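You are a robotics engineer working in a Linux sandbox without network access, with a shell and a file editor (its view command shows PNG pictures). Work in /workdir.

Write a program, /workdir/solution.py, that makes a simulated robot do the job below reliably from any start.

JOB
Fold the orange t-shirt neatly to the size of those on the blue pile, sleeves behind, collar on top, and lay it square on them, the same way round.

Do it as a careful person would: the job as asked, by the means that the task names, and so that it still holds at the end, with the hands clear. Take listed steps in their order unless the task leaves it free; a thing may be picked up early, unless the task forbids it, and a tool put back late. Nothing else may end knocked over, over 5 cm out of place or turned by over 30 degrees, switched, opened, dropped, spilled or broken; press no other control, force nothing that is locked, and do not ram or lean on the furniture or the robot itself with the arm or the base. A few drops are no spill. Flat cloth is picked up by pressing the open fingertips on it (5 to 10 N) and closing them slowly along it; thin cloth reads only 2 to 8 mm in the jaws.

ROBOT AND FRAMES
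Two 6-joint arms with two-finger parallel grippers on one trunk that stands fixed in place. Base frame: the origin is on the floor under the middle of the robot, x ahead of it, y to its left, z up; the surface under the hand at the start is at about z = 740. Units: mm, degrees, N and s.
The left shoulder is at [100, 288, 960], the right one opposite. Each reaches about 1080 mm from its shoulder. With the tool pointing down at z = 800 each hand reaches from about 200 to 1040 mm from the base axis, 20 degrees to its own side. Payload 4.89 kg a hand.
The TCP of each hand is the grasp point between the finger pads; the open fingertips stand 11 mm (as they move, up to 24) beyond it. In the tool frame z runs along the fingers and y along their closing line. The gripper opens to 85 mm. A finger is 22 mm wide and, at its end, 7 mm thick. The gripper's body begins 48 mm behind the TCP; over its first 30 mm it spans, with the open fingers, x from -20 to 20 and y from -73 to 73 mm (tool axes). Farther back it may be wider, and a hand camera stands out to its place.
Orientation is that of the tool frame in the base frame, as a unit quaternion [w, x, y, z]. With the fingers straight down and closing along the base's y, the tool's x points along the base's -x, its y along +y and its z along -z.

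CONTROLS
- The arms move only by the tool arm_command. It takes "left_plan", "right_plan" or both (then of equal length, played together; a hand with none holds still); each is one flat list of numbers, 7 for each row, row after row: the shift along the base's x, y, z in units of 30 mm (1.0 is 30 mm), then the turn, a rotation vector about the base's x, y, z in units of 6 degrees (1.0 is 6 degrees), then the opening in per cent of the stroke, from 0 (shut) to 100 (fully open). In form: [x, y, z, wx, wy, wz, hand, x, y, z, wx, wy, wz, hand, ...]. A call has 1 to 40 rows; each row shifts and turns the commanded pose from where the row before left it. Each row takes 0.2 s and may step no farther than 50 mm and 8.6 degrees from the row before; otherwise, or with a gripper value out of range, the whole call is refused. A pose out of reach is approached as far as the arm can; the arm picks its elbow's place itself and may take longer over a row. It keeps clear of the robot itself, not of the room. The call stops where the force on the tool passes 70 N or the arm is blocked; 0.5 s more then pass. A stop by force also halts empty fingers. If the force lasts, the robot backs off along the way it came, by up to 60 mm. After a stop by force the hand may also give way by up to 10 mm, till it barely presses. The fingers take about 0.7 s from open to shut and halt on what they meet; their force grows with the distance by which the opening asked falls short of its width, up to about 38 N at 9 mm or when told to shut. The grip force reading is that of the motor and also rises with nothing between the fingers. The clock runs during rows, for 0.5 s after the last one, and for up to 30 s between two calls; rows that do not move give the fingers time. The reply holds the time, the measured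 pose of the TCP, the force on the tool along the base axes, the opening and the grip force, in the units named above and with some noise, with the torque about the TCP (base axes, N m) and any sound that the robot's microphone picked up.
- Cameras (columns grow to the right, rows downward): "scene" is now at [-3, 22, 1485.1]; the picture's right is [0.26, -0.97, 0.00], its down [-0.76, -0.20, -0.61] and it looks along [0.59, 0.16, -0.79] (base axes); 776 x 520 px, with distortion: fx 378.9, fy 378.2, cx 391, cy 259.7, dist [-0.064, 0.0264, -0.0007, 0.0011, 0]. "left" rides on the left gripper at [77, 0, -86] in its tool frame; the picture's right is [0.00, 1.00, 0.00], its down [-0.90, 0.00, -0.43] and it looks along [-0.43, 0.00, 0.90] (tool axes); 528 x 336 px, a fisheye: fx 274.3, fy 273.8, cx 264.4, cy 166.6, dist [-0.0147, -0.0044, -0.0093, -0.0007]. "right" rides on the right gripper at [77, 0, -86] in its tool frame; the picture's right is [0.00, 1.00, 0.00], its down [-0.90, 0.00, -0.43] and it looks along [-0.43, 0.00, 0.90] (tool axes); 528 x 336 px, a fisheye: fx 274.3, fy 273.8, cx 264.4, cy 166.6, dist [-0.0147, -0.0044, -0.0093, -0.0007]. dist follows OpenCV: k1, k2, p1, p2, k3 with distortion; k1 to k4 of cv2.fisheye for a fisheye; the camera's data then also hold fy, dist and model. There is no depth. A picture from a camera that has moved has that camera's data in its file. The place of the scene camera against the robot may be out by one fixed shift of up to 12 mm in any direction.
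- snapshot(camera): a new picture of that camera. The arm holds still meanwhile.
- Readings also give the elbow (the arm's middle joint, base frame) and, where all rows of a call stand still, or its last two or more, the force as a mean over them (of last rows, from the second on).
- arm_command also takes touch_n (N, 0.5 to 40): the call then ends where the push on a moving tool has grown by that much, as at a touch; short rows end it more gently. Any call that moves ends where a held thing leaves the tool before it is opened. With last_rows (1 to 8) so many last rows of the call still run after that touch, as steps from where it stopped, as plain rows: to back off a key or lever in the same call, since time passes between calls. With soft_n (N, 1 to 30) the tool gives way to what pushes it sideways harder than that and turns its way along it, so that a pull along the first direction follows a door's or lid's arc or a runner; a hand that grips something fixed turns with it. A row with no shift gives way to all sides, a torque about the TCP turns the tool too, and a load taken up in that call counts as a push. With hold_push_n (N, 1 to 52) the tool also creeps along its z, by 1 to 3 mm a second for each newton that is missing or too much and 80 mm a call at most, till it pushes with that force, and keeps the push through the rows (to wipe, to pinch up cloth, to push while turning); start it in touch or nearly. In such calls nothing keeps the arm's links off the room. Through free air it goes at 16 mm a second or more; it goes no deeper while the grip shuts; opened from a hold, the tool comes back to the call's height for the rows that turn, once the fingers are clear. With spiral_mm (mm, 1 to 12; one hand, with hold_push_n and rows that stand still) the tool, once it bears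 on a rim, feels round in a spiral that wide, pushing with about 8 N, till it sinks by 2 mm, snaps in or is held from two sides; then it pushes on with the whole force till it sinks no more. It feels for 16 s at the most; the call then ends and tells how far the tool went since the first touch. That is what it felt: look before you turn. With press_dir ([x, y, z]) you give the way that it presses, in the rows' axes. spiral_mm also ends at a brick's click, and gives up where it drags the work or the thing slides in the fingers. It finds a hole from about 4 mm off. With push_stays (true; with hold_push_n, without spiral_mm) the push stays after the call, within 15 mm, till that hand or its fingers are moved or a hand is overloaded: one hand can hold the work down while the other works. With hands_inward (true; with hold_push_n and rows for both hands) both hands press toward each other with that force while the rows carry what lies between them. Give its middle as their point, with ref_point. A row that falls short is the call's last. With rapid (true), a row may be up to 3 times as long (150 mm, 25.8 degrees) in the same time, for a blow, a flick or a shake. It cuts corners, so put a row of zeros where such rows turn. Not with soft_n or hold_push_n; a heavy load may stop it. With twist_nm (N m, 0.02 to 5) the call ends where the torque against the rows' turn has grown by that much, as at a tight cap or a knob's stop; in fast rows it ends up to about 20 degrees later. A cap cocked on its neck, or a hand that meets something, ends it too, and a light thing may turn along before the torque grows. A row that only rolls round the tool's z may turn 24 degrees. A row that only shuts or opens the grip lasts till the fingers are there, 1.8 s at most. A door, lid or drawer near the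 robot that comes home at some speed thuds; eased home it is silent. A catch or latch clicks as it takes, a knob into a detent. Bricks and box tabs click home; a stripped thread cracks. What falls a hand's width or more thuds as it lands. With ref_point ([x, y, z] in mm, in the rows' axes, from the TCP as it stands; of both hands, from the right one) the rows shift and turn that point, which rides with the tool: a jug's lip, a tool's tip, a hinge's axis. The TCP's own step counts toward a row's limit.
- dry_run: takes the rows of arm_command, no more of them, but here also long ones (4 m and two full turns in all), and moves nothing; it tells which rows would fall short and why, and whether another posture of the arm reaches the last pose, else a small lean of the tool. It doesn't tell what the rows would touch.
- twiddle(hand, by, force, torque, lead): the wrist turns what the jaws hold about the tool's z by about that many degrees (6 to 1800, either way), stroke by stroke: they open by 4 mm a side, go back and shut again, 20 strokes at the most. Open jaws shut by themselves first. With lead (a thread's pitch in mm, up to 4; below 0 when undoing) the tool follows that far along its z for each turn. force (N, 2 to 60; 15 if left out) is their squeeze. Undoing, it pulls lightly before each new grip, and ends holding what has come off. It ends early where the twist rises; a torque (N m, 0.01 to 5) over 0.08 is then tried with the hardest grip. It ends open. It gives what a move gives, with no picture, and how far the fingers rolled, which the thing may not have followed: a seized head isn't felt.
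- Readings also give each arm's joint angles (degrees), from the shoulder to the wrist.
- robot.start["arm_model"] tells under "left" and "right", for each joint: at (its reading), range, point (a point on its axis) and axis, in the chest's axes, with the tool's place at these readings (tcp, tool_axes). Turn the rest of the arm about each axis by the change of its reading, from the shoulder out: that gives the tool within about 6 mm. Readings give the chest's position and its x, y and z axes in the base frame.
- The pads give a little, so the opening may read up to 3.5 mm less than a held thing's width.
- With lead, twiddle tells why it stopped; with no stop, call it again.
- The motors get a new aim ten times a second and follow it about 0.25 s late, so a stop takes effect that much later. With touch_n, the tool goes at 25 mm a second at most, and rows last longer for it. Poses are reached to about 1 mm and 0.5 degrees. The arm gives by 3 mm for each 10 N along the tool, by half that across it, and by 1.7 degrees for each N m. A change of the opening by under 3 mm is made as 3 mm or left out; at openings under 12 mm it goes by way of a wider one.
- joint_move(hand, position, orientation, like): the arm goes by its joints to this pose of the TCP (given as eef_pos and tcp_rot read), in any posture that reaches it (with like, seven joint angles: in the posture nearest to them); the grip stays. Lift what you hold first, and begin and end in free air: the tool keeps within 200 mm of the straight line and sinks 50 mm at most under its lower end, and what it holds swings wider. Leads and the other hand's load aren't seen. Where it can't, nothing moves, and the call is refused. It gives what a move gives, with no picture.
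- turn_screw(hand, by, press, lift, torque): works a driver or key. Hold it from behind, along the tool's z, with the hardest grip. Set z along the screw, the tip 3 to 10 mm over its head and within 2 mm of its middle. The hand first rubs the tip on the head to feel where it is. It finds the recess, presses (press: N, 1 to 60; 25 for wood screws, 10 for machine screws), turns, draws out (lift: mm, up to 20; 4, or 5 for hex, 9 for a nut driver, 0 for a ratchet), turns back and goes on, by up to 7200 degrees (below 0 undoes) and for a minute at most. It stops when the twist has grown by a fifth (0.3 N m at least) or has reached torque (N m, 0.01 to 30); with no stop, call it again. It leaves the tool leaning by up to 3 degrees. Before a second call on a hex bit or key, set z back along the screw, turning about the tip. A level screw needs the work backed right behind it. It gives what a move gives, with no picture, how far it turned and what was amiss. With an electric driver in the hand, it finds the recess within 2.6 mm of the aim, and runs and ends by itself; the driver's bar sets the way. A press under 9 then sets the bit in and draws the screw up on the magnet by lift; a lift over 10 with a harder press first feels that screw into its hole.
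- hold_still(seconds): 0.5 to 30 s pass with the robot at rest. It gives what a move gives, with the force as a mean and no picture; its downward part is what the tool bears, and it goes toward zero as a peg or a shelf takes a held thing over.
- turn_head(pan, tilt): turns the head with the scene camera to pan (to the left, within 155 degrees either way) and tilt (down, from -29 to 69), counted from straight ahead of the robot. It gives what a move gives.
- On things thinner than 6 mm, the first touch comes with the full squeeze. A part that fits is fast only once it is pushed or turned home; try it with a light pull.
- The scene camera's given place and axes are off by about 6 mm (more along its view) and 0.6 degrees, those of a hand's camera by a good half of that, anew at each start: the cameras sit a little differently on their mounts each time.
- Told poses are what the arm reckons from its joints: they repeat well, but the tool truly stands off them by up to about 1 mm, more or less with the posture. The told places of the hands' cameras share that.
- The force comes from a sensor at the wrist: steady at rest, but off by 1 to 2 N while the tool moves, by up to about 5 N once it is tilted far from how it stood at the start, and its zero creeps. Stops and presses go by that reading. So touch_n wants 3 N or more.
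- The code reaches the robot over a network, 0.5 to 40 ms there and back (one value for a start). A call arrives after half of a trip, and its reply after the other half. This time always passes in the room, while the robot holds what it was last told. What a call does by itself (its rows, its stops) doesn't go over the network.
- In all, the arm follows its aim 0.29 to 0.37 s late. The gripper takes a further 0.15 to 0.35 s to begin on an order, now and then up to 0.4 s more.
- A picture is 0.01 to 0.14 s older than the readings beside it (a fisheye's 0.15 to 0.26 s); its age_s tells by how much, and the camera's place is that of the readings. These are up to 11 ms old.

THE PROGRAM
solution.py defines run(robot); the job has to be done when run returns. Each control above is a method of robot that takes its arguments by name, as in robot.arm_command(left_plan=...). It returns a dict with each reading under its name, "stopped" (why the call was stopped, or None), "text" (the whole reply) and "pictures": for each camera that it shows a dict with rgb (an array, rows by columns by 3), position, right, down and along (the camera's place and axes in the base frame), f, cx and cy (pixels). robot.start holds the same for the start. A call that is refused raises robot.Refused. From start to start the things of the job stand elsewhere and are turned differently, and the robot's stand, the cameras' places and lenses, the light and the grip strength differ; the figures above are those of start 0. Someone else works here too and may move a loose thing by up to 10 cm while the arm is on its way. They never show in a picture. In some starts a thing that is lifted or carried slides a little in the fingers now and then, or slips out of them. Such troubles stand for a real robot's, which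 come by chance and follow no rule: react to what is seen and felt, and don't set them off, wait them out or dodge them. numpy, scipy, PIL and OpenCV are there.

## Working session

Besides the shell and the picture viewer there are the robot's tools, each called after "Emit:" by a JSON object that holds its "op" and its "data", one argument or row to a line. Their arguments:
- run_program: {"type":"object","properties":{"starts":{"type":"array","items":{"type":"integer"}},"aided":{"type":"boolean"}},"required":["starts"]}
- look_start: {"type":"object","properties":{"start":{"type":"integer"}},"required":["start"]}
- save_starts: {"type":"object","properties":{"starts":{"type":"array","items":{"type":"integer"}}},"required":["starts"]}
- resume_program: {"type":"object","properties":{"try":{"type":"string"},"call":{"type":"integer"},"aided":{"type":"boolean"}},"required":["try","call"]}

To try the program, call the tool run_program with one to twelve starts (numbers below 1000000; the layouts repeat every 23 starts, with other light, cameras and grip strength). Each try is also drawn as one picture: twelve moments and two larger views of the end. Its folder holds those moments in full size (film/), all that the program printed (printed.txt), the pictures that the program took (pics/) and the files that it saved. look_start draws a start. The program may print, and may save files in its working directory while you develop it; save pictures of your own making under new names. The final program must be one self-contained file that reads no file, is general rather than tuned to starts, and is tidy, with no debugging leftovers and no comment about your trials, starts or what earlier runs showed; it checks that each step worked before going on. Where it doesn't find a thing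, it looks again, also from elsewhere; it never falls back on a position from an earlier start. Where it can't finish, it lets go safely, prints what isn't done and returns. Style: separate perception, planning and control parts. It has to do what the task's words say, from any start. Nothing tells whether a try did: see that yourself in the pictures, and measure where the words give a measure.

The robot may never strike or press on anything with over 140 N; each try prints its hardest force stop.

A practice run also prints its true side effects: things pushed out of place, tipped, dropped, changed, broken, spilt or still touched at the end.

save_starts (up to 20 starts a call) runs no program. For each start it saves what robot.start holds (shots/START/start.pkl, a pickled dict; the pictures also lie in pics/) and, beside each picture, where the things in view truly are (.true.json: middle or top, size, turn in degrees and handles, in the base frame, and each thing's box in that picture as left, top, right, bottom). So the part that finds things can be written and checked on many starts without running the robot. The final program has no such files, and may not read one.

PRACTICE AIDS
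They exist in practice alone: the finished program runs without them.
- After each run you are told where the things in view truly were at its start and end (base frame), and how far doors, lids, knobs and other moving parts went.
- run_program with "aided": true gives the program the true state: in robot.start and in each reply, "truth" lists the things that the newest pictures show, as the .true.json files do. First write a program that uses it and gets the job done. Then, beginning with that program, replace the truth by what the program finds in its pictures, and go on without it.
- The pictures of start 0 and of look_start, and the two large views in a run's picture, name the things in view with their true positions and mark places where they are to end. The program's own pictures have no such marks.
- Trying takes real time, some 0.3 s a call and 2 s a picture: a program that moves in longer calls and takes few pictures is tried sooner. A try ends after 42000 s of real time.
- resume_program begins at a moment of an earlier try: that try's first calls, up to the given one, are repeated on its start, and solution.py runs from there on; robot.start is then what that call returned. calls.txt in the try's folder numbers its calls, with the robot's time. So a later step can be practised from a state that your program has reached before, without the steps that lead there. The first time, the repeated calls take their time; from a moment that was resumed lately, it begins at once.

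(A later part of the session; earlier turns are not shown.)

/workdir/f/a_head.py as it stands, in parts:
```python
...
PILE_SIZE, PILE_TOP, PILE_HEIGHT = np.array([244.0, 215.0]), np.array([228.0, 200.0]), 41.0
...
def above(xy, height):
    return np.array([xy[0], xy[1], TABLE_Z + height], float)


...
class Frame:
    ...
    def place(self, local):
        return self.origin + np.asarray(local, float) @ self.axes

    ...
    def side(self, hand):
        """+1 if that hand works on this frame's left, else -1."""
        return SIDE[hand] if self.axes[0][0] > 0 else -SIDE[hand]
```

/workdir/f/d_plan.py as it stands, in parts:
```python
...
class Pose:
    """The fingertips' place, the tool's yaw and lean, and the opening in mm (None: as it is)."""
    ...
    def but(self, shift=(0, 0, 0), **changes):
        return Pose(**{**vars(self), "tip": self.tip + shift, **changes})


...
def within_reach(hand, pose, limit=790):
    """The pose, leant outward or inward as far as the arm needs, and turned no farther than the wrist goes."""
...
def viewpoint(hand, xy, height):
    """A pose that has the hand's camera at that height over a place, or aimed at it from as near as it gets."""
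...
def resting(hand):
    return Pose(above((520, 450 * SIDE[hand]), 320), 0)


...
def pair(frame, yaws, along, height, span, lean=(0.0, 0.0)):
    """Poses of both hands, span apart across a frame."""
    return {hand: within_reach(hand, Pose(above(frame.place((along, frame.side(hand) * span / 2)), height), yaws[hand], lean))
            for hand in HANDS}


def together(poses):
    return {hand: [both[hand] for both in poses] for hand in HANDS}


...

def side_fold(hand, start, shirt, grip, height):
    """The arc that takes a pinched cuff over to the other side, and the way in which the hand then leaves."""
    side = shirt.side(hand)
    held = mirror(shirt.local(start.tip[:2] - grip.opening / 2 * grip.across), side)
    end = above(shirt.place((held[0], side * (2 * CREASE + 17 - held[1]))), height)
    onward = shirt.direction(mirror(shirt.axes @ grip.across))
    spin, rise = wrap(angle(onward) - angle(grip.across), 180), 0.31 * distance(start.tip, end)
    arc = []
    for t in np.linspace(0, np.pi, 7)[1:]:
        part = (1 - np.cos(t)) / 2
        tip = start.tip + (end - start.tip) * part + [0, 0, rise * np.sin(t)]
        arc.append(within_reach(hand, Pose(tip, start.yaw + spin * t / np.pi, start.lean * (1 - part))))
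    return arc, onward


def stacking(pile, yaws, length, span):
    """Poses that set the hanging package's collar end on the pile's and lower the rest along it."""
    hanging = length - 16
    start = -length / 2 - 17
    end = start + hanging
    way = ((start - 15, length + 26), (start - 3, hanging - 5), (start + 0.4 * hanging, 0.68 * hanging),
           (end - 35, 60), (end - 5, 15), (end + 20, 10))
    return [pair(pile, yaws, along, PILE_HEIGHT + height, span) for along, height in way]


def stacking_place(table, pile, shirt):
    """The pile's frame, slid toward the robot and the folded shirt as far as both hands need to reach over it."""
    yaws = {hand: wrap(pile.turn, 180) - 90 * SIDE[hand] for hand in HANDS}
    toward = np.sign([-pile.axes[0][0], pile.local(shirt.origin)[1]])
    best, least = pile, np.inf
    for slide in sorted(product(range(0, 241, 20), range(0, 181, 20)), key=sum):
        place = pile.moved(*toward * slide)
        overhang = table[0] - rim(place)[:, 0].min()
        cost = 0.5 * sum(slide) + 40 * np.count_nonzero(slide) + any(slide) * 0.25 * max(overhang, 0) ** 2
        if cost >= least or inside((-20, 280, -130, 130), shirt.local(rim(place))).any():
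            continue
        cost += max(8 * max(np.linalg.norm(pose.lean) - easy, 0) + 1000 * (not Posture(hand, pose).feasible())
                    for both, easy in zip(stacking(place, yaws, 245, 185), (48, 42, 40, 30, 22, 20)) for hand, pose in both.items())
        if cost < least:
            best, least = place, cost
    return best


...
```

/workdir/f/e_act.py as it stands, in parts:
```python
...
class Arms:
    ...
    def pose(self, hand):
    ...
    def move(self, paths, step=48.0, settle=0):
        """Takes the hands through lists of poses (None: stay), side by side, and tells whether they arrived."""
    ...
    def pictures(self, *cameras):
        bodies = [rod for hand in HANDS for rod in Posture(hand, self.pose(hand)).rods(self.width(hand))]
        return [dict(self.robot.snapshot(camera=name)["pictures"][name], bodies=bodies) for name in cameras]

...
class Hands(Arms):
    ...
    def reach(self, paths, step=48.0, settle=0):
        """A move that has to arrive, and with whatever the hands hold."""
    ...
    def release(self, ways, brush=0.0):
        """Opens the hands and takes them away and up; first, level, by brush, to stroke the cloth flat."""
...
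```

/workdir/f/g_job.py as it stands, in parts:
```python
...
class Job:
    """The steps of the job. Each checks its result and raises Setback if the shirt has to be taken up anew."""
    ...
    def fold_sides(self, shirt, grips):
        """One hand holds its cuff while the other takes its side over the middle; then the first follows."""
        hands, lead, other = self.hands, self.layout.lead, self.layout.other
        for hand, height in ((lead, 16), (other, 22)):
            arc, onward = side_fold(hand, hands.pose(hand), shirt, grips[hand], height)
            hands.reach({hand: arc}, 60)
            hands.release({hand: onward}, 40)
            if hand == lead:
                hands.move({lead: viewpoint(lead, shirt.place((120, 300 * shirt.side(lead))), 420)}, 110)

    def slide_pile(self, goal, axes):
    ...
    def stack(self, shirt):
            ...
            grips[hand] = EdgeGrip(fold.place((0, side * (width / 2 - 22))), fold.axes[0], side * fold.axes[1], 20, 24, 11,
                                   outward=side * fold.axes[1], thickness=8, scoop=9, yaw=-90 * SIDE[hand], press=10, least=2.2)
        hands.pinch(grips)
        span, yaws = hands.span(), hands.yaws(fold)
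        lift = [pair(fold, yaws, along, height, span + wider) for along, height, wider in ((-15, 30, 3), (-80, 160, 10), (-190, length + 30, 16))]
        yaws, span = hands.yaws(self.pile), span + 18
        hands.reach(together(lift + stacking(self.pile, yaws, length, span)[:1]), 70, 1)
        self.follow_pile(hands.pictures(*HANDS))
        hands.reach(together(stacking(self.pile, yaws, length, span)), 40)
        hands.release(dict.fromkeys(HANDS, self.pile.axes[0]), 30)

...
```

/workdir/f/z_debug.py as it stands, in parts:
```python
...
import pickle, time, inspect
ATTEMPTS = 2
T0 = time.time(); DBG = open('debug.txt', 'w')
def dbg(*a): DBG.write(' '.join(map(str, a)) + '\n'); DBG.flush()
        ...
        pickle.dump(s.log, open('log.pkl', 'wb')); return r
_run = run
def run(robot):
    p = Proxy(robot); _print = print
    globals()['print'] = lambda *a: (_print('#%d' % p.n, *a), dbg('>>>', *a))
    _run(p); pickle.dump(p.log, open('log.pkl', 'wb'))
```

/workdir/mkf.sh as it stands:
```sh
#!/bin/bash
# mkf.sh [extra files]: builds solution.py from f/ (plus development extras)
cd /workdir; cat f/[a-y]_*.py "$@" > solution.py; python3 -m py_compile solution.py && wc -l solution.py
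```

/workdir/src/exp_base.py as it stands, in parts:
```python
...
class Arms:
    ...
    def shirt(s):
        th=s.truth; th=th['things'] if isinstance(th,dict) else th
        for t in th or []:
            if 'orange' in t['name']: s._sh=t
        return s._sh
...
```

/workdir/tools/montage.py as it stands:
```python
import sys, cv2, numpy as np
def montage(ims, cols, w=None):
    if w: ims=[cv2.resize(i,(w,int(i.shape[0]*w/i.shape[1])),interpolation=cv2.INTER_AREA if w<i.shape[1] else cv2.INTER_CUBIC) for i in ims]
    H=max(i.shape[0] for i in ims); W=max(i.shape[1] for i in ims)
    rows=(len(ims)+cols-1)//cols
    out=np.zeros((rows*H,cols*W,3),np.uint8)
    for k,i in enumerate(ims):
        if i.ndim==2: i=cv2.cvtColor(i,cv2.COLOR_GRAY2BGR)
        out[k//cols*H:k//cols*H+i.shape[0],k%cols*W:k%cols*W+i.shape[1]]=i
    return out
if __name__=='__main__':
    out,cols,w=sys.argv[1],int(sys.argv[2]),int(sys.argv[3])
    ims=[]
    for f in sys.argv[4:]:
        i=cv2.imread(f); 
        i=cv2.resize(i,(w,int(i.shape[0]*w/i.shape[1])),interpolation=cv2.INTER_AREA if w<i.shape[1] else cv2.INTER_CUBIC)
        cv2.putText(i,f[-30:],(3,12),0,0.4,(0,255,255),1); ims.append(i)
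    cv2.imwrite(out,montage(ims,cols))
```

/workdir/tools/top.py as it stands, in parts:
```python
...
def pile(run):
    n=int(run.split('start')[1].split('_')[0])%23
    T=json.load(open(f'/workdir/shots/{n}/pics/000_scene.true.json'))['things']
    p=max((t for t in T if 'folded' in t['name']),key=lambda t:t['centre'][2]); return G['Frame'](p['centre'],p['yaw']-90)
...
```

```bash
cd /workdir && python3 - <<'E'
p='f/d_plan.py'; s=open(p).read()
s=s.replace('''def side_fold(hand, start, shirt, grip, height):
    """The arc that takes a pinched cuff over to the other side, and the way in which the hand then leaves."""''','''def side_fold(hand, start, shirt, grip, height, slant):
    """The arc that takes a pinched cuff over to the other side, and the way in which the hand then leaves.

    At its end the fingers point back by slant, so that the cuff falls flat.
    """''')
s=s.replace("start.lean * (1 - part))))\n    return arc","start.lean * (1 - part) - slant * part * onward)))\n    return arc")
s=s.replace('''    way = ((start - 15, length + 26), (start - 3, hanging - 5), (start + 0.4 * hanging, 0.68 * hanging),
           (end - 35, 60), (end - 5, 15), (end + 20, 10))
    return [pair(pile, yaws, along, PILE_HEIGHT + height, span) for along, height in way]''','''    way = ((start - 15, length + 26, 0), (start - 3, hanging - 5, 0), (start + 0.4 * hanging, 0.68 * hanging, 0.3),
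           (end - 35, 60, 0.7), (end - 3, 20, 1), (end + 22, 14, 1))
    return [pair(pile, yaws, along, PILE_HEIGHT + height, span, -slant * part * pile.axes[0]) for along, height, part in way]''')
s=s.replace("def stacking(pile, yaws, length, span):","def stacking(pile, yaws, length, span, slant=0):")
open(p,'w').write(s)
p='f/g_job.py'; s=open(p).read()
s=s.replace('''        for hand, height in ((lead, 16), (other, 22)):
            arc, onward = side_fold(hand, hands.pose(hand), shirt, grips[hand], height)
            hands.reach({hand: arc}, 60)
            hands.release({hand: onward}, 40)
            if hand == lead:
                hands.move({lead: viewpoint(lead, shirt.place((120, 300 * shirt.side(lead))), 420)}, 110)
''','''        for hand, height, slant in ((lead, 16, 0), (other, 25, 33)):
            arc, onward = side_fold(hand, hands.pose(hand), shirt, grips[hand], height, slant)
            hands.reach({hand: arc}, 60)
            hands.release({hand: onward}, 40)
            if hand == lead:
                hands.move({lead: viewpoint(lead, shirt.place((120, 430 * shirt.side(lead))), 420)}, 110)
''')
s=s.replace("hands.reach(together(stacking(self.pile, yaws, length, span)), 40)","hands.reach(together(stacking(self.pile, yaws, length, span, 33)), 40)")
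open(p,'w').write(s)
p='f/z_debug.py'; s=open(p).read()
s=s.replace("ATTEMPTS = 2\n","LIMIT = 2500\n")
s=s.replace("_run = run\n",'''class Cut(Exception): pass
_attempt, _inspect = Job.attempt, Job.inspect
def attempt(s):
    if time.time() - T0 > LIMIT: raise Cut
    _attempt(s)
def sideview(s):
    h, lead, free = s.hands, s.layout.lead, s.layout.free
    p = Pose(above(s.pile.origin + (0, 215 * free), 100), -90 * free, (0, -38 * free), 85.0)
    h.move({s.layout.other: resting(s.layout.other), lead: [None, within_reach(lead, p.but((0, 60 * free, 120))), within_reach(lead, p)]}, 110, 1); h.pictures(lead)
    h.move({lead: [within_reach(lead, p.but((0, 60 * free, 120))), resting(lead)]}, 110)
def inspect2(s):
    try: _inspect(s)
    finally: sideview(s)
Job.attempt, Job.inspect = attempt, inspect2
_run = run
''')
s=s.replace("    _run(p); pickle.dump(p.log, open('log.pkl', 'wb'))","    try: _run(p)\n    except Cut: print('cut')\n    pickle.dump(p.log, open('log.pkl', 'wb'))")
open(p,'w').write(s)
E
sed -n 1,200p tools/mock.py
```

```text
"""A cheap stand-in for the robot: mass-spring cloth, drawn pictures, reach and clearance checks."""
import sys,os,pickle,json,runpy,numpy as np,cv2,time
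from scipy.spatial.transform import Rotation as Rot
from scipy.spatial import Delaunay
import scipy.sparse as sp
sys.path.insert(0,'/workdir/tools')
from rec import lib
from montage import montage
K=lib('p0_head','p1_see','p2_kin'); project=K['project']; Posture=K['Posture']
TABLES=json.load(open('/workdir/tools/tables.json'))
HALF=[(12,0),(10,28),(0,58),(114,260),(197,216),(195,171),(470,170),(470,0)]
POLY=np.array(HALF+[(a,-b) for a,b in HALF[-2:0:-1]],np.float32)
def mesh(h=30):
    pts=[]
    for a,b in zip(POLY,np.roll(POLY,-1,0)):
        n=max(1,round(np.linalg.norm(b-a)/h)); pts+=[a+(b-a)*i/n for i in range(n)]
    for i,x in enumerate(np.arange(20,470,h*.87)):
        for y in np.arange(-9,10)*h+(i%2)*h/2:
            if cv2.pointPolygonTest(POLY,(float(x),float(y)),True)>h*.55: pts.append((x,y))
    pts=np.array(pts,float); T=Delaunay(pts).simplices
    T=np.array([t for t in T if cv2.pointPolygonTest(POLY,tuple(map(float,pts[t].mean(0))),True)>1])
    E=np.unique(np.sort(np.vstack([T[:,[0,1]],T[:,[1,2]],T[:,[0,2]]]),1),axis=0)
    return pts,T,E
REST,TRI,EDG=mesh(); L0=np.linalg.norm(REST[EDG[:,0]]-REST[EDG[:,1]],axis=1); N=len(REST)
D=sp.csr_matrix((np.r_[np.ones(len(EDG)),-np.ones(len(EDG))],(np.r_[np.arange(len(EDG)),np.arange(len(EDG))],EDG.T.ravel())),shape=(len(EDG),N)); DT=D.T.tocsr()
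def node(p): return int(np.argmin(np.linalg.norm(REST-p,axis=1)))
class Mock:
    class Refused(Exception): pass
    def __init__(s,n,slips=(),errors=1.):
        s.rng=np.random.default_rng(n); s.lay=n%23; s.slips=list(slips); s.issues=[]; s.film=[]; s.calls=0; s.awake=0; s.pics=0
        st=pickle.load(open(f'/workdir/shots/{s.lay}/start.pkl','rb')); T=json.load(open(f'/workdir/shots/{s.lay}/pics/000_scene.true.json'))['things']
        s.table=TABLES[str(s.lay)]; s.pile=max((t for t in T if 'folded' in t['name']),key=lambda t:t['centre'][2]); s.pf=s.pf0=K['Frame'](s.pile['centre'],s.pile['yaw']-90)
        sh=[t for t in T if 'orange' in t['name']][0]; c=np.array(sh['centre'][:2]); f=K['Frame'](c,K['angle'](np.array(sh['own_corners'][3][:2])-c)-90)
        q=(REST-(200,0))*.36; q[:,1]+=22*np.exp(-np.linalg.norm(REST-(114,260),axis=1)/60); q[:,0]*=.8
        s.x=np.column_stack([f.place(q),np.full(N,742.)+s.rng.uniform(0,3,N)]); s.v=np.zeros((N,3)); s.asleep=True
        s.cams={k:{a:b for a,b in c.items() if a!='rgb'} for k,c in st['pictures'].items()}
        s.err={k:(s.rng.normal(0,3*errors,3),Rot.from_rotvec(s.rng.normal(0,.3*errors,3),degrees=True)) for k in s.cams}
        s.p={h:np.array(st[h+'_eef_pos']) for h in K['HANDS']}; s.R={h:Rot.from_quat([*st[h+'_tcp_rot'][1:],st[h+'_tcp_rot'][0]]) for h in s.p}
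        s.g={h:85. for h in s.p}; s.held={h:None for h in s.p}; s.t=0.; s.rays={}; s.base={k:v for k,v in st.items() if k!='pictures'}
        s.head=st.get('head pan, tilt',[0,45]); s.start=s.reply(); s.start['pictures']={k:s.picture(k) for k in s.cams}
    def tip(s,h): return s.p[h]+23*s.R[h].apply([0,0,1])
    def floor(s,xy):
        t=s.table; z=np.where((xy[:,0]>t[0])&(xy[:,0]<t[1])&(xy[:,1]>t[2])&(xy[:,1]<t[3]),742.,0.)
        l=s.pf.local(xy); return np.where((abs(l[:,0])<116)&(abs(l[:,1])<102),783.,z)
    def sim(s,secs,paths):
        if s.asleep and not any(v is not None for v in s.held.values()): return
        s.asleep=False; s.awake+=secs; n=int(secs/.0025); dt=secs/n
        for i in range(n):
            if i%4==0: fl=s.floor(s.x); fl=np.where(s.x[:,2]<fl-45,0,fl)
            s.v[:,2]-=9810*dt; s.v*=1-3*dt; y=s.x+s.v*dt
            for it in range(2):
                d=s.D@y; l=np.sqrt((d*d).sum(1))+1e-9; e=(l-s.L0)/l; y-=.22*(s.DT@(d*np.where(e>0,e,e*s.soft)[:,None]))
                for h,hd in s.held.items():
                    if hd is not None: a,b=paths.get(h,(s.tip(h),)*2) if h in paths else (s.tips[h],)*2; y[hd]=a+(b-a)*(i+1)/n
            if s.sheet: y+=np.outer((s.sheet[1]-y@s.sheet[0])*.05,s.sheet[0])
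            pen=fl-y[:,2]; c=pen>0; mv=y[c,:2]-s.x[c,:2]; m=np.linalg.norm(mv,axis=1)+1e-9
            y[c,:2]-=mv*np.minimum(1,.7*np.minimum(pen[c],1)/m)[:,None]; y[c,2]+=np.minimum(pen[c],1.)
            s.v=(y-s.x)/dt; s.x=y
        s.soft=max(s.soft,.02) if s.x[:,2].max()>1000 else s.soft
        if not any(v is not None for v in s.held.values()) and np.percentile(np.abs(s.v),99)<12: s.asleep=True; s.v[:]=0
    easy=False; soft=0.; D,DT,L0=D,DT,L0; sheet=False
    def glue(s,on):
        s.D,s.DT,s.L0=D,DT,L0
        if on:
            q=s.x[:,:2]; T=Delaunay(q+s.rng.normal(0,.3,q.shape)).simplices; E=np.unique(np.sort(np.vstack([T[:,[0,1]],T[:,[1,2]],T[:,[0,2]]]),1),axis=0)
            l=np.linalg.norm(q[E[:,0]]-q[E[:,1]],axis=1); E=E[l<70]; s.x[:,2]=s.x[:,2].min()
            s.D=sp.csr_matrix((np.r_[np.ones(len(E)),-np.ones(len(E))],(np.r_[np.arange(len(E)),np.arange(len(E))],E.T.ravel())),shape=(len(E),N)); s.DT=s.D.T.tocsr()*.8; s.L0=l[l<70]
    def cheat(s):
        if any(v is None for v in s.held.values()):
            s.sheet=False
            if any(v is not None and s.tip(h)[2]>1150 for h,v in s.held.items()): s.soft=.02; s.glue(False)
            return
        a,b=[REST[s.held[h][0]] for h in s.p]; A,B=s.tip('left'),s.tip('right')
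        if min(a[0],b[0])>420 and abs(a[1]-b[1])>250 and A[2]>1200:
            e=K['unit'](A-B)*np.sign(a[1]-b[1]); q=REST-(a+b)/2; s.x=(A+B)/2+np.outer(q[:,1],e)+np.outer(q[:,0],[0,0,1])+s.rng.normal(0,.3,(N,3)); s.v[:]=0; s.soft=.3; s.sheet=(e,q[:,1]+(A+B)/2@e)
    def push(s):
        for h in s.p:
            if s.g[h]>60 and s.tip(h)[2]<750:
                l=s.pf.local(s.tip(h)); pen=np.array([131,116.5])-abs(l)
                if (pen>0).all():
                    k=pen.argmin(); d=-np.sign(l[k])*pen[k]*s.pf.axes[k]; s.pf=K['Frame'](s.pf.origin+d,s.pf.turn); s.x[s.x[:,2].max()<900 and s.x[:,2]>760,:2]+=d
    def note(s,m):
        if not any(i[0]==s.calls and i[1][:12]==m[:12] for i in s.issues): s.issues.append((s.calls,m)); print('   !!!',s.calls,m)
    def check(s):
        P={h:Posture(h,s.tip(h),s.R[h]) for h in s.p}; balls={}
        for h,p in P.items():
            if p.stretch>814 or p.stretch<190: s.note(f'reach {h} {p.stretch:.0f} at {s.tip(h).round()}')
            if abs(p.roll)>172: s.note(f'roll {h} {p.roll:.0f}')
            if p.bend<.25: s.note(f'singular {h}')
            rods=p.rods(s.g[h]); balls[h]=np.array([[*c,r] for a,b,r in rods for c in np.linspace(a,b,6)])
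            b=balls[h][:48]; low=(b[:,2]-b[:,3]-s.floor(b)).min()
            if low<5: s.note(f'table {h} {low:.0f} tip {s.tip(h).round()} ball {(b[:,2]-b[:,3]-s.floor(b)).argmin()} pile {s.pf.origin.round()}')
            if s.tip(h)[2]+s.g[h]/85*12<s.floor(s.tip(h)[None])[0]-6: s.note(f'press {h} {s.tip(h).round()}')
            if abs(balls[h][:,1]).max()>s.table[3 if h=='left' else 2]*K['SIDE'][h]+60: s.note(f'tree {h} {abs(balls[h][:,1]).max():.0f}')
        a,b=balls['left'],balls['right']; gap=(np.linalg.norm(a[:,None,:3]-b[None,:,:3],axis=2)-a[:,None,3]-b[None,:,3]).min()
        if gap<10: s.note(f'arms {gap:.0f}')
    def arm_command(s,left_plan=None,right_plan=None,rapid=False,**kw):
        s.calls+=1; pl={h:np.array(p,float).reshape(-1,7) for h,p in (('left',left_plan),('right',right_plan)) if p is not None}
        n=len(next(iter(pl.values()))); assert 1<=n<=40 and all(len(p)==n for p in pl.values()); k=3 if rapid else 1
        for p in pl.values(): assert np.isfinite(p).all() and (np.linalg.norm(p[:,:3],axis=1)*30<=50*k).all() and (np.linalg.norm(p[:,3:6],axis=1)*6<=8.6*k).all() and (p[:,6]>=0).all() and (p[:,6]<=100).all(),p
        for i in range(n):
            s.tips={h:s.tip(h) for h in s.p}; paths={}; secs=.2
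            for h,p in pl.items():
                r=p[i]; a=s.tip(h); s.p[h]=s.p[h]+r[:3]*30; s.R[h]=Rot.from_rotvec(r[3:6]*6,degrees=True)*s.R[h]; paths[h]=(a,s.tip(h)); g=r[6]*.85
                if abs(g-s.g[h])>3 and np.abs(r[:3]).max()<.2: secs=1.6 if g<3 else .7
                if g<3<=s.g[h]:
                    if s.soft>.25 and np.linalg.norm(s.x[:,:2]-s.x[:,:2].mean(0),axis=1).max()<195 and s.D is D: s.glue(True)
                    d=(s.x-s.tip(h)); l=d@s.R[h].as_matrix(); c=np.where((abs(l[:,0])<24)&(abs(l[:,1])<s.g[h]/2+8)&(abs(d[:,2])<22))[0]
                    s.held[h]=c[np.argsort(np.linalg.norm(d[c],axis=1))[:1 if np.ptp(REST[c],axis=0).max()<90 or s.soft==0 else 4]] if len(c) else None
                    if s.held[h] is None and s.easy: s.held[h]=np.array([np.linalg.norm(d,axis=1).argmin()])
                    if s.held[h] is None: s.note(f'miss {h}')
                if g>10: s.held[h]=None
                s.g[h]=g
            s.push(); s.check(); s.sim(min(secs,.4),paths); s.t+=secs
            if s.slips and s.t>s.slips[0]:
                hs=[h for h in s.p if s.held[h] is not None and s.tip(h)[2]>900]
                if hs: s.held[hs[s.rng.integers(len(hs))]]=None; s.slips.pop(0); print('   (slip)')
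        s.tips={h:s.tip(h) for h in s.p}; s.sim(.5,{}); s.t+=.5; s.cheat()
        if not s.asleep: s.film.append(s.top())
        return s.reply()
    def reply(s):
        r=dict(s.base); r.update(time_s=round(s.t,1),stopped=None,text='',pictures={})
        F={h:np.zeros(3) for h in s.p}
        if all(v is not None for v in s.held.values()):
            d=s.tip('left')-s.tip('right'); rest=np.linalg.norm(REST[s.held['left']][:,None]-REST[s.held['right']][None],axis=2).min()
            T=max(0,np.linalg.norm(d)-rest+10)*.35; F['left']-=T*K['unit'](d); F['right']+=T*K['unit'](d)
            if T>30 and not s.easy: s.note(f'tension {T:.0f}')
        for h in s.p:
            q=s.R[h].as_quat(); F[h][2]+=max(0,s.floor(s.tip(h)[None])[0]+2-s.tip(h)[2])*2.5
            r.update({h+'_eef_pos':s.p[h].round(1).tolist(),h+'_tcp_rot':[q[3],*q[:3]],h+'_wrist_force':F[h].round(1).tolist(),h+'_gripper_width':s.g[h] if s.held[h] is None else 2.2+2.2*len(s.held[h])})
        own=[s.x[node(p)].round().tolist() for p in ((470,-170),(470,170),(114,260),(114,-260))]
        r['truth']=[dict(name='orange t-shirt',centre=s.x.mean(0).tolist(),own_corners=own,neck=s.x[node((12,0))].round().tolist(),lies_open=0,top_z=s.x[:,2].max().round()),s.pile]
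        return r
    def hold_still(s,seconds): s.calls+=1; s.tips={h:s.tip(h) for h in s.p}; s.sim(min(seconds,1),{}); s.t+=seconds; return s.reply()
    def turn_head(s,pan,tilt):
        s.calls+=1; s.t+=1; R=Rot.from_euler('ZY',[pan,tilt],degrees=True); c=s.cams['scene']
        c.update(along=R.apply([1,0,0]),right=R.apply([0,-1,0]),down=R.apply([0,0,-1]),position=np.array([5.,5,1490])); return s.reply()
    def snapshot(s,camera): s.calls+=1; s.pics+=1; return dict(pictures={camera:s.picture(camera)},truth=s.reply()['truth'])
    def paint(s,im,proj):
        def poly(P,col):
            u=proj(P)
            if (u>-900).all(): cv2.fillPoly(im,[(u*8).astype(np.int32)],col,cv2.LINE_8,3)
        def line(P,col):
            u=proj(P)
            if (u>-900).all(): cv2.polylines(im,[(u*8).astype(np.int32)],False,col,2,cv2.LINE_AA,3)
        box=np.array([(-114,-100),(114,-100),(114,100),(-114,100)]); arc=np.array([(-114+70*np.sin(t),57*np.cos(t)) for t in np.linspace(0,np.pi,12)])
        for z in (742,755,768,781): poly(np.column_stack([s.pf.place(box),[z]*4]),(45,60,90) if z<781 else (70,95,140))
        line(np.column_stack([s.pf.place(arc),[781]*12]),(45,60,95))
        u=proj(s.x); ok=(u>-900).all(1); u=(u*8).astype(np.int32)
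        for t in TRI[ok[TRI].all(1)]: cv2.fillConvexPoly(im,u[t],(165,100,72),cv2.LINE_8,3)
        R=np.array([(70*np.sin(t),57*np.cos(t)) for t in np.linspace(0,np.pi,12)]); near=np.where(np.linalg.norm(REST-(30,0),axis=1)<85)[0]
        A=np.linalg.lstsq(np.column_stack([REST[near],np.ones(len(near))]),s.x[near],rcond=None)[0]
        if np.cross(A[0],A[1])[2]<-.5: line(np.column_stack([R,np.ones(12)])@A,(125,72,52))
    def picture(s,k):
        c=dict(s.cams[k])
        if k!='scene':
            R=s.R[k]; c.update(position=s.p[k]+R.apply([77,0,-86]),right=R.apply([0,1,0]),down=R.apply(K['unit']([-.9,0,-.43])),along=R.apply(K['unit']([-.43,0,.9])))
        c={a:(np.array(b,float) if isinstance(b,list) else b) for a,b in c.items()}; M=np.array([c['right'],c['down'],c['along']]); dp,dR=s.err[k]; M2=dR.as_matrix()@M
        t=dict(c,position=c['position']+dp@M,right=M2[0],down=M2[1],along=M2[2]); W,H=(776,520) if k=='scene' else (528,336)
        if k not in s.rays:
            uv=np.stack(np.meshgrid(np.arange(W),np.arange(H)),-1).reshape(-1,1,2).astype(float); Km=np.array([[c['f'],0,c['cx']],[0,c['fy'],c['cy']],[0,0,1]])
            xy=(cv2.undistortPoints if k=='scene' else cv2.fisheye.undistortPoints)(uv,Km,np.array(c['dist'])).reshape(H,W,2); s.rays[k]=np.dstack([xy,np.ones((H,W))])
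        d=s.rays[k]@M2; P=t['position']+d*((740-t['position'][2])/np.minimum(d[...,2],-1e-3))[...,None]; T=s.table
        on=(P[...,0]>T[0])&(P[...,0]<T[1])&(P[...,1]>T[2])&(P[...,1]<T[3])
        grain=cv2.remap(GRAIN,((P[...,1]+1000)/2).astype(np.float32),(P[...,0]/2).astype(np.float32),cv2.INTER_LINEAR)
        im=np.where(on[...,None],np.array([175,165,140])*(1+grain[...,None]),[125,90,68]).clip(0,255).astype(np.uint8); s.paint(im,lambda X:project(t,X)[0])
        c['rgb']=(cv2.GaussianBlur(im,(0,0),.7)+s.rng.normal(0,2,im.shape)).clip(0,255).astype(np.uint8); return c
    def top(s):
        im=np.full((220,320,3),60,np.uint8); f=lambda X:np.stack([(800-X[:,1])/5,(1250-X[:,0])/5],-1); T=s.table
        cv2.rectangle(im,*f(np.array([[T[0],T[2]],[T[1],T[3]]])).astype(int).tolist(),(175,165,140),-1); s.paint(im,f)
        for h in s.p: cv2.circle(im,f(s.tip(h)[None])[0].astype(int).tolist(),3,(255,0,0) if h=='left' else (0,200,0),-1 if s.held[h] is not None else 1)
        cv2.putText(im,f'#{s.calls} {s.t:.0f}s',(3,12),0,.4,(255,255,255)); return im[:,:,::-1]
GRAIN=cv2.GaussianBlur(np.random.default_rng(0).normal(0,.3,(800,1000)).astype(np.float32),(0,0),2)
def run(n,slips=(),film=True,program='/workdir/solution.py'):
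    os.chdir('/tmp'); G={}; exec(open(program).read(),G); m=Mock(n,slips)
    if os.environ.get('EASY'):
        m.easy=True
        def lenient(name):
            f=G[name]; G[name]=lambda v,g: (lambda r:(r[0] if r[1]>.45 else (g.moved(114,turn=180) if name=='find_skirt' else g),.9))(f(v,g))
        for k in ('find_skirt','find_collar','find_halved'): lenient(k)
        G['find_cuff']=lambda v,s,side:(s.place((160,236*side)),s.direction((.47,.88*side)))
        fs=G['find_sleeves']; G['find_sleeves']=lambda v,l,e: fs(v,l,e) or {h:((l.place((-310,130*l.side(h))),l.direction(G['unit']((-1,l.side(h))))) if h==G['JOB'].layout.other else (e[h],l.axes[1]*l.side(h))) for h in e}
        G['shows_front']=lambda *a:False; G['EdgeGrip'].aim=lambda *a:None; G['TipGrip'].aim=lambda *a:None
        G['extent']=lambda p,f:(f if f is G['JOB'].pile else f.moved(135),G['PILE_SIZE']); init=G['Job'].__init__
        def keep(j,r): init(j,r); G['JOB']=j
        G['Job'].__init__=keep
    try: G['run'](m)
    finally:
        l=m.pf.local(m.x); print(f'END {n} t{m.t:.0f} awake{m.awake:.0f} pics{m.pics} along',l[:,0].min().round(),l[:,0].max().round(),'across',l[:,1].min().round(),l[:,1].max().round(),'neck',l[node((12,0))].round(),'issues',len(m.issues),'pile moved',(m.pf.origin-m.pf0.origin).round())
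        if film: fr=m.film+[m.top()]; cv2.imwrite(f'/workdir/view/mock{n}.png',montage(fr if len(fr)<=30 else [fr[i] for i in np.linspace(0,len(fr)-1,30).astype(int)],6))
    return m
if __name__=='__main__': run(int(sys.argv[1]),[float(a) for a in sys.argv[2:]])
```

```bash
cd /workdir && ./mkf.sh && cp solution.py /tmp/clean.py && time (seq 0 22 | xargs -P2 -I{} sh -c 'EASY=1 OMP_NUM_THREADS=1 python3 tools/mock.py {} > /tmp/mock{}.txt 2>&1'); for i in $(seq 0 22); do cat /tmp/mock$i.txt | grep -v measures | cut -c1-170; done
```

```text
1237 solution.py
END 0 t106 awake70 pics28 along -129.0 108.0 across -102.0 174.0 neck [-87.  -1.] issues 0 pile moved [0. 0.]
END 1 t107 awake71 pics28 along -103.0 103.0 across -93.0 168.0 neck [-22.  75.] issues 0 pile moved [0. 0.]
END 2 t105 awake70 pics28 along -124.0 93.0 across -99.0 106.0 neck [ 92. -28.] issues 0 pile moved [0. 0.]
END 3 t108 awake72 pics28 along -155.0 69.0 across -104.0 99.0 neck [-88. -43.] issues 0 pile moved [0. 0.]
END 4 t138 awake85 pics29 along -96.0 107.0 across -106.0 149.0 neck [-59.  22.] issues 0 pile moved [-1. -3.]
END 5 t106 awake70 pics28 along -107.0 105.0 across -114.0 132.0 neck [-35. -73.] issues 0 pile moved [0. 0.]
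END 6 t106 awake70 pics28 along -97.0 108.0 across -159.0 111.0 neck [-32. -31.] issues 0 pile moved [0. 0.]
END 7 t119 awake76 pics29 along -107.0 88.0 across -102.0 112.0 neck [-58. -74.] issues 0 pile moved [ 8. -0.]
END 8 t122 awake78 pics29 along -88.0 116.0 across -120.0 116.0 neck [-61.  -8.] issues 0 pile moved [-1.  0.]
END 9 t105 awake69 pics28 along -165.0 102.0 across -99.0 101.0 neck [-82.  -4.] issues 0 pile moved [0. 0.]
END 10 t108 awake71 pics28 along -96.0 115.0 across -111.0 125.0 neck [-93.   2.] issues 0 pile moved [0. 0.]
END 11 t120 awake77 pics29 along -107.0 113.0 across -104.0 108.0 neck [-91.  -8.] issues 0 pile moved [5. 0.]
END 12 t108 awake71 pics28 along -130.0 103.0 across -106.0 101.0 neck [-96.   0.] issues 0 pile moved [0. 0.]
END 13 t106 awake70 pics28 along -95.0 114.0 across -103.0 116.0 neck [-61. -18.] issues 0 pile moved [0. 0.]
   !!! 76 arms 4
   !!! 76 arms -9
   !!! 76 arms -19
   !!! 76 arms -8
   !!! 76 arms -6
END 14 t105 awake69 pics28 along -115.0 96.0 across -106.0 120.0 neck [-104.   -7.] issues 5 pile moved [0. 0.]
   !!! 75 arms -5
   !!! 75 arms -23
   !!! 76 arms -23
   !!! 76 arms -35
   !!! 76 arms -48
   !!! 76 arms -64
   !!! 76 arms -52
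   !!! 76 arms -57
END 15 t105 awake69 pics28 along -121.0 75.0 across -112.0 109.0 neck [-74. -38.] issues 8 pile moved [0. 0.]
END 16 t106 awake70 pics28 along -63.0 106.0 across -154.0 108.0 neck [  35. -101.] issues 0 pile moved [0. 0.]
END 17 t106 awake70 pics28 along -119.0 119.0 across -122.0 104.0 neck [110. -59.] issues 0 pile moved [0. 0.]
END 18 t122 awake77 pics29 along -54.0 124.0 across -108.0 115.0 neck [  3. -24.] issues 0 pile moved [ 7. -1.]
END 19 t126 awake80 pics29 along -111.0 119.0 across -148.0 101.0 neck [ -24. -148.] issues 0 pile moved [-0.  2.]
END 20 t124 awake78 pics29 along -83.0 121.0 across -130.0 103.0 neck [-49.  15.] issues 0 pile moved [-2. -1.]
END 21 t123 awake78 pics29 along -108.0 114.0 across -114.0 119.0 neck [-68.  60.] issues 0 pile moved [-3. -0.]
END 22 t121 awake77 pics29 along -108.0 100.0 across -103.0 101.0 neck [-28.  58.] issues 0 pile moved [ 1. -1.]
real	1m52.808s
user	3m21.878s
sys	0m4.171s
```

```bash
cd /workdir && python3 - <<'E'
p='f/d_plan.py'; s=open(p).read()
a=s.index('def stacking('); b=s.index('def stacking_place')
s=s[:a]+'''def stacking(pile, yaws, length, span, slant=0):
    """Poses that set the hanging package's collar end on the pile's and lower the rest along it.

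    The fingers come to point back by slant, or by as much of it as the arms have room for.
    """
    hanging = length - 16
    start = -length / 2 - 17
    end = start + hanging
    lean = -slant * pile.axes[0]
    if slant > 0 and any(np.any(pose.lean != lean) for pose in pair(pile, yaws, end + 55, PILE_HEIGHT + 14, span, lean).values()):
        return stacking(pile, yaws, length, span, slant - 6)
    way = ((start - 15, length + 26, 0), (start - 3, hanging - 5, 0), (start + 0.4 * hanging, 0.68 * hanging, 0.3),
           (end - 35, 60, 0.7), (end - 3, 20, 1), (end + 22, 10 + slant / 8, 1))
    return [pair(pile, yaws, along, PILE_HEIGHT + height, span, part * lean) for along, height, part in way]


'''+s[b:]
open(p,'w').write(s)
p='f/g_job.py'; s=open(p).read()
s=s.replace("length, span, 33))","length, span, 36))")
open(p,'w').write(s)
E
./mkf.sh; for i in 14 15 12 16 7 10; do echo $i; done | xargs -P2 -I{} sh -c 'EASY=1 OMP_NUM_THREADS=1 python3 tools/mock.py {} 2>&1 | grep -v measures | cut -c1-170'; ./mkf.sh f/z_debug.py;  for i in 3 7; do echo $i; done | xargs -P2 -I{} sh -c 'EASY=1 OMP_NUM_THREADS=1 python3 tools/mock.py {} 2>&1 | grep -v measures | tail -5| cut -c1-170'
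```

```text
1243 solution.py
END 14 t105 awake69 pics28 along -111.0 94.0 across -114.0 103.0 neck [-95. -13.] issues 0 pile moved [0. 0.]
END 15 t105 awake69 pics28 along -120.0 56.0 across -100.0 102.0 neck [-73. -36.] issues 0 pile moved [0. 0.]
END 12 t108 awake68 pics28 along -124.0 106.0 across -106.0 97.0 neck [-107.   10.] issues 0 pile moved [0. 0.]
END 16 t106 awake70 pics28 along -68.0 109.0 across -146.0 108.0 neck [  46. -125.] issues 0 pile moved [0. 0.]
END 10 t107 awake70 pics28 along -105.0 114.0 across -114.0 113.0 neck [-105.   -3.] issues 0 pile moved [0. 0.]
END 7 t119 awake76 pics29 along -109.0 94.0 across -99.0 112.0 neck [-41. -70.] issues 0 pile moved [ 8. -0.]
1316 solution.py
END 3 t113 awake77 pics29 along -125.0 103.0 across -116.0 101.0 neck [-107.  -35.] issues 0 pile moved [0. 0.]
END 7 t124 awake81 pics30 along -109.0 94.0 across -99.0 111.0 neck [-41. -70.] issues 0 pile moved [ 8. -0.]
```

Emit:
{"op": "run_program", "data": {
  "starts": [26,30],
  "aided": true
}}

```text
start 26: the program ran to its end; ended at 204 s after 139 calls; force stops 0; side effects: none; picture: runs/023_start26/film.png
truly, at the start (base frame, mm): orange t-shirt middle [596.0, 301.0, 770.0], its own corners (two of the hem, then the upper outer ends) [[522.0, 333.0, 742.0], [581.0, 274.0, 745.0], [572.0, 218.0, 741.0], [554.0, 397.0, 741.0]], the middle of its top edge [691.0, 263.0, 749.0], 18% lying open; folded t-shirt middle [650.0, -67.0, 771.0], turned -72.0 degrees; folded t-shirt middle [652.0, -69.0, 750.0], turned -74.0 degrees
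truly, at the end (base frame, mm): orange t-shirt middle [575.0, 321.0, 756.0], its own corners (two of the hem, then the upper outer ends) [[478.0, 458.0, 757.0], [532.0, 281.0, 786.0], [579.0, 343.0, 772.0], [553.0, 298.0, 750.0]], the middle of its top edge [458.0, 340.0, 742.0], 24% lying open; folded t-shirt middle [650.0, -67.0, 771.0], turned -72.0 degrees; folded t-shirt middle [652.0, -69.0, 750.0], turned -74.0 degrees
#26 Setback: the shirt did not open out.
#65 Setback: the halved shirt does not lie flat.
#138 Setback: the cloth's edge is not where it was.
#139 cut

start 30: the program ran to its end; ended at 150 s after 94 calls; force stops 0; side effects: none; picture: runs/023_start30/film.png
truly, at the start (base frame, mm): orange t-shirt middle [820.0, -34.0, 770.0], its own corners (two of the hem, then the upper outer ends) [[899.0, -47.0, 742.0], [828.0, -4.0, 745.0], [823.0, 52.0, 741.0], [883.0, -117.0, 741.0]], the middle of its top edge [719.0, -19.0, 749.0], 18% lying open; folded t-shirt middle [719.0, 351.0, 771.0], turned 89.0 degrees; folded t-shirt middle [722.0, 361.0, 750.0], turned 86.0 degrees
truly, at the end (base frame, mm): orange t-shirt middle [741.0, 329.0, 795.0], its own corners (two of the hem, then the upper outer ends) [[641.0, 289.0, 790.0], [627.0, 398.0, 785.0], [714.0, 344.0, 783.0], [726.0, 337.0, 791.0]], the middle of its top edge [621.0, 330.0, 802.0], 27% lying open; folded t-shirt middle [729.0, 338.0, 771.0], turned 90.0 degrees; folded t-shirt middle [730.0, 343.0, 750.0], turned 88.0 degrees
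#86 The shirt measures 233 by 214 mm and lies within 9 mm of the pile's edges.
```

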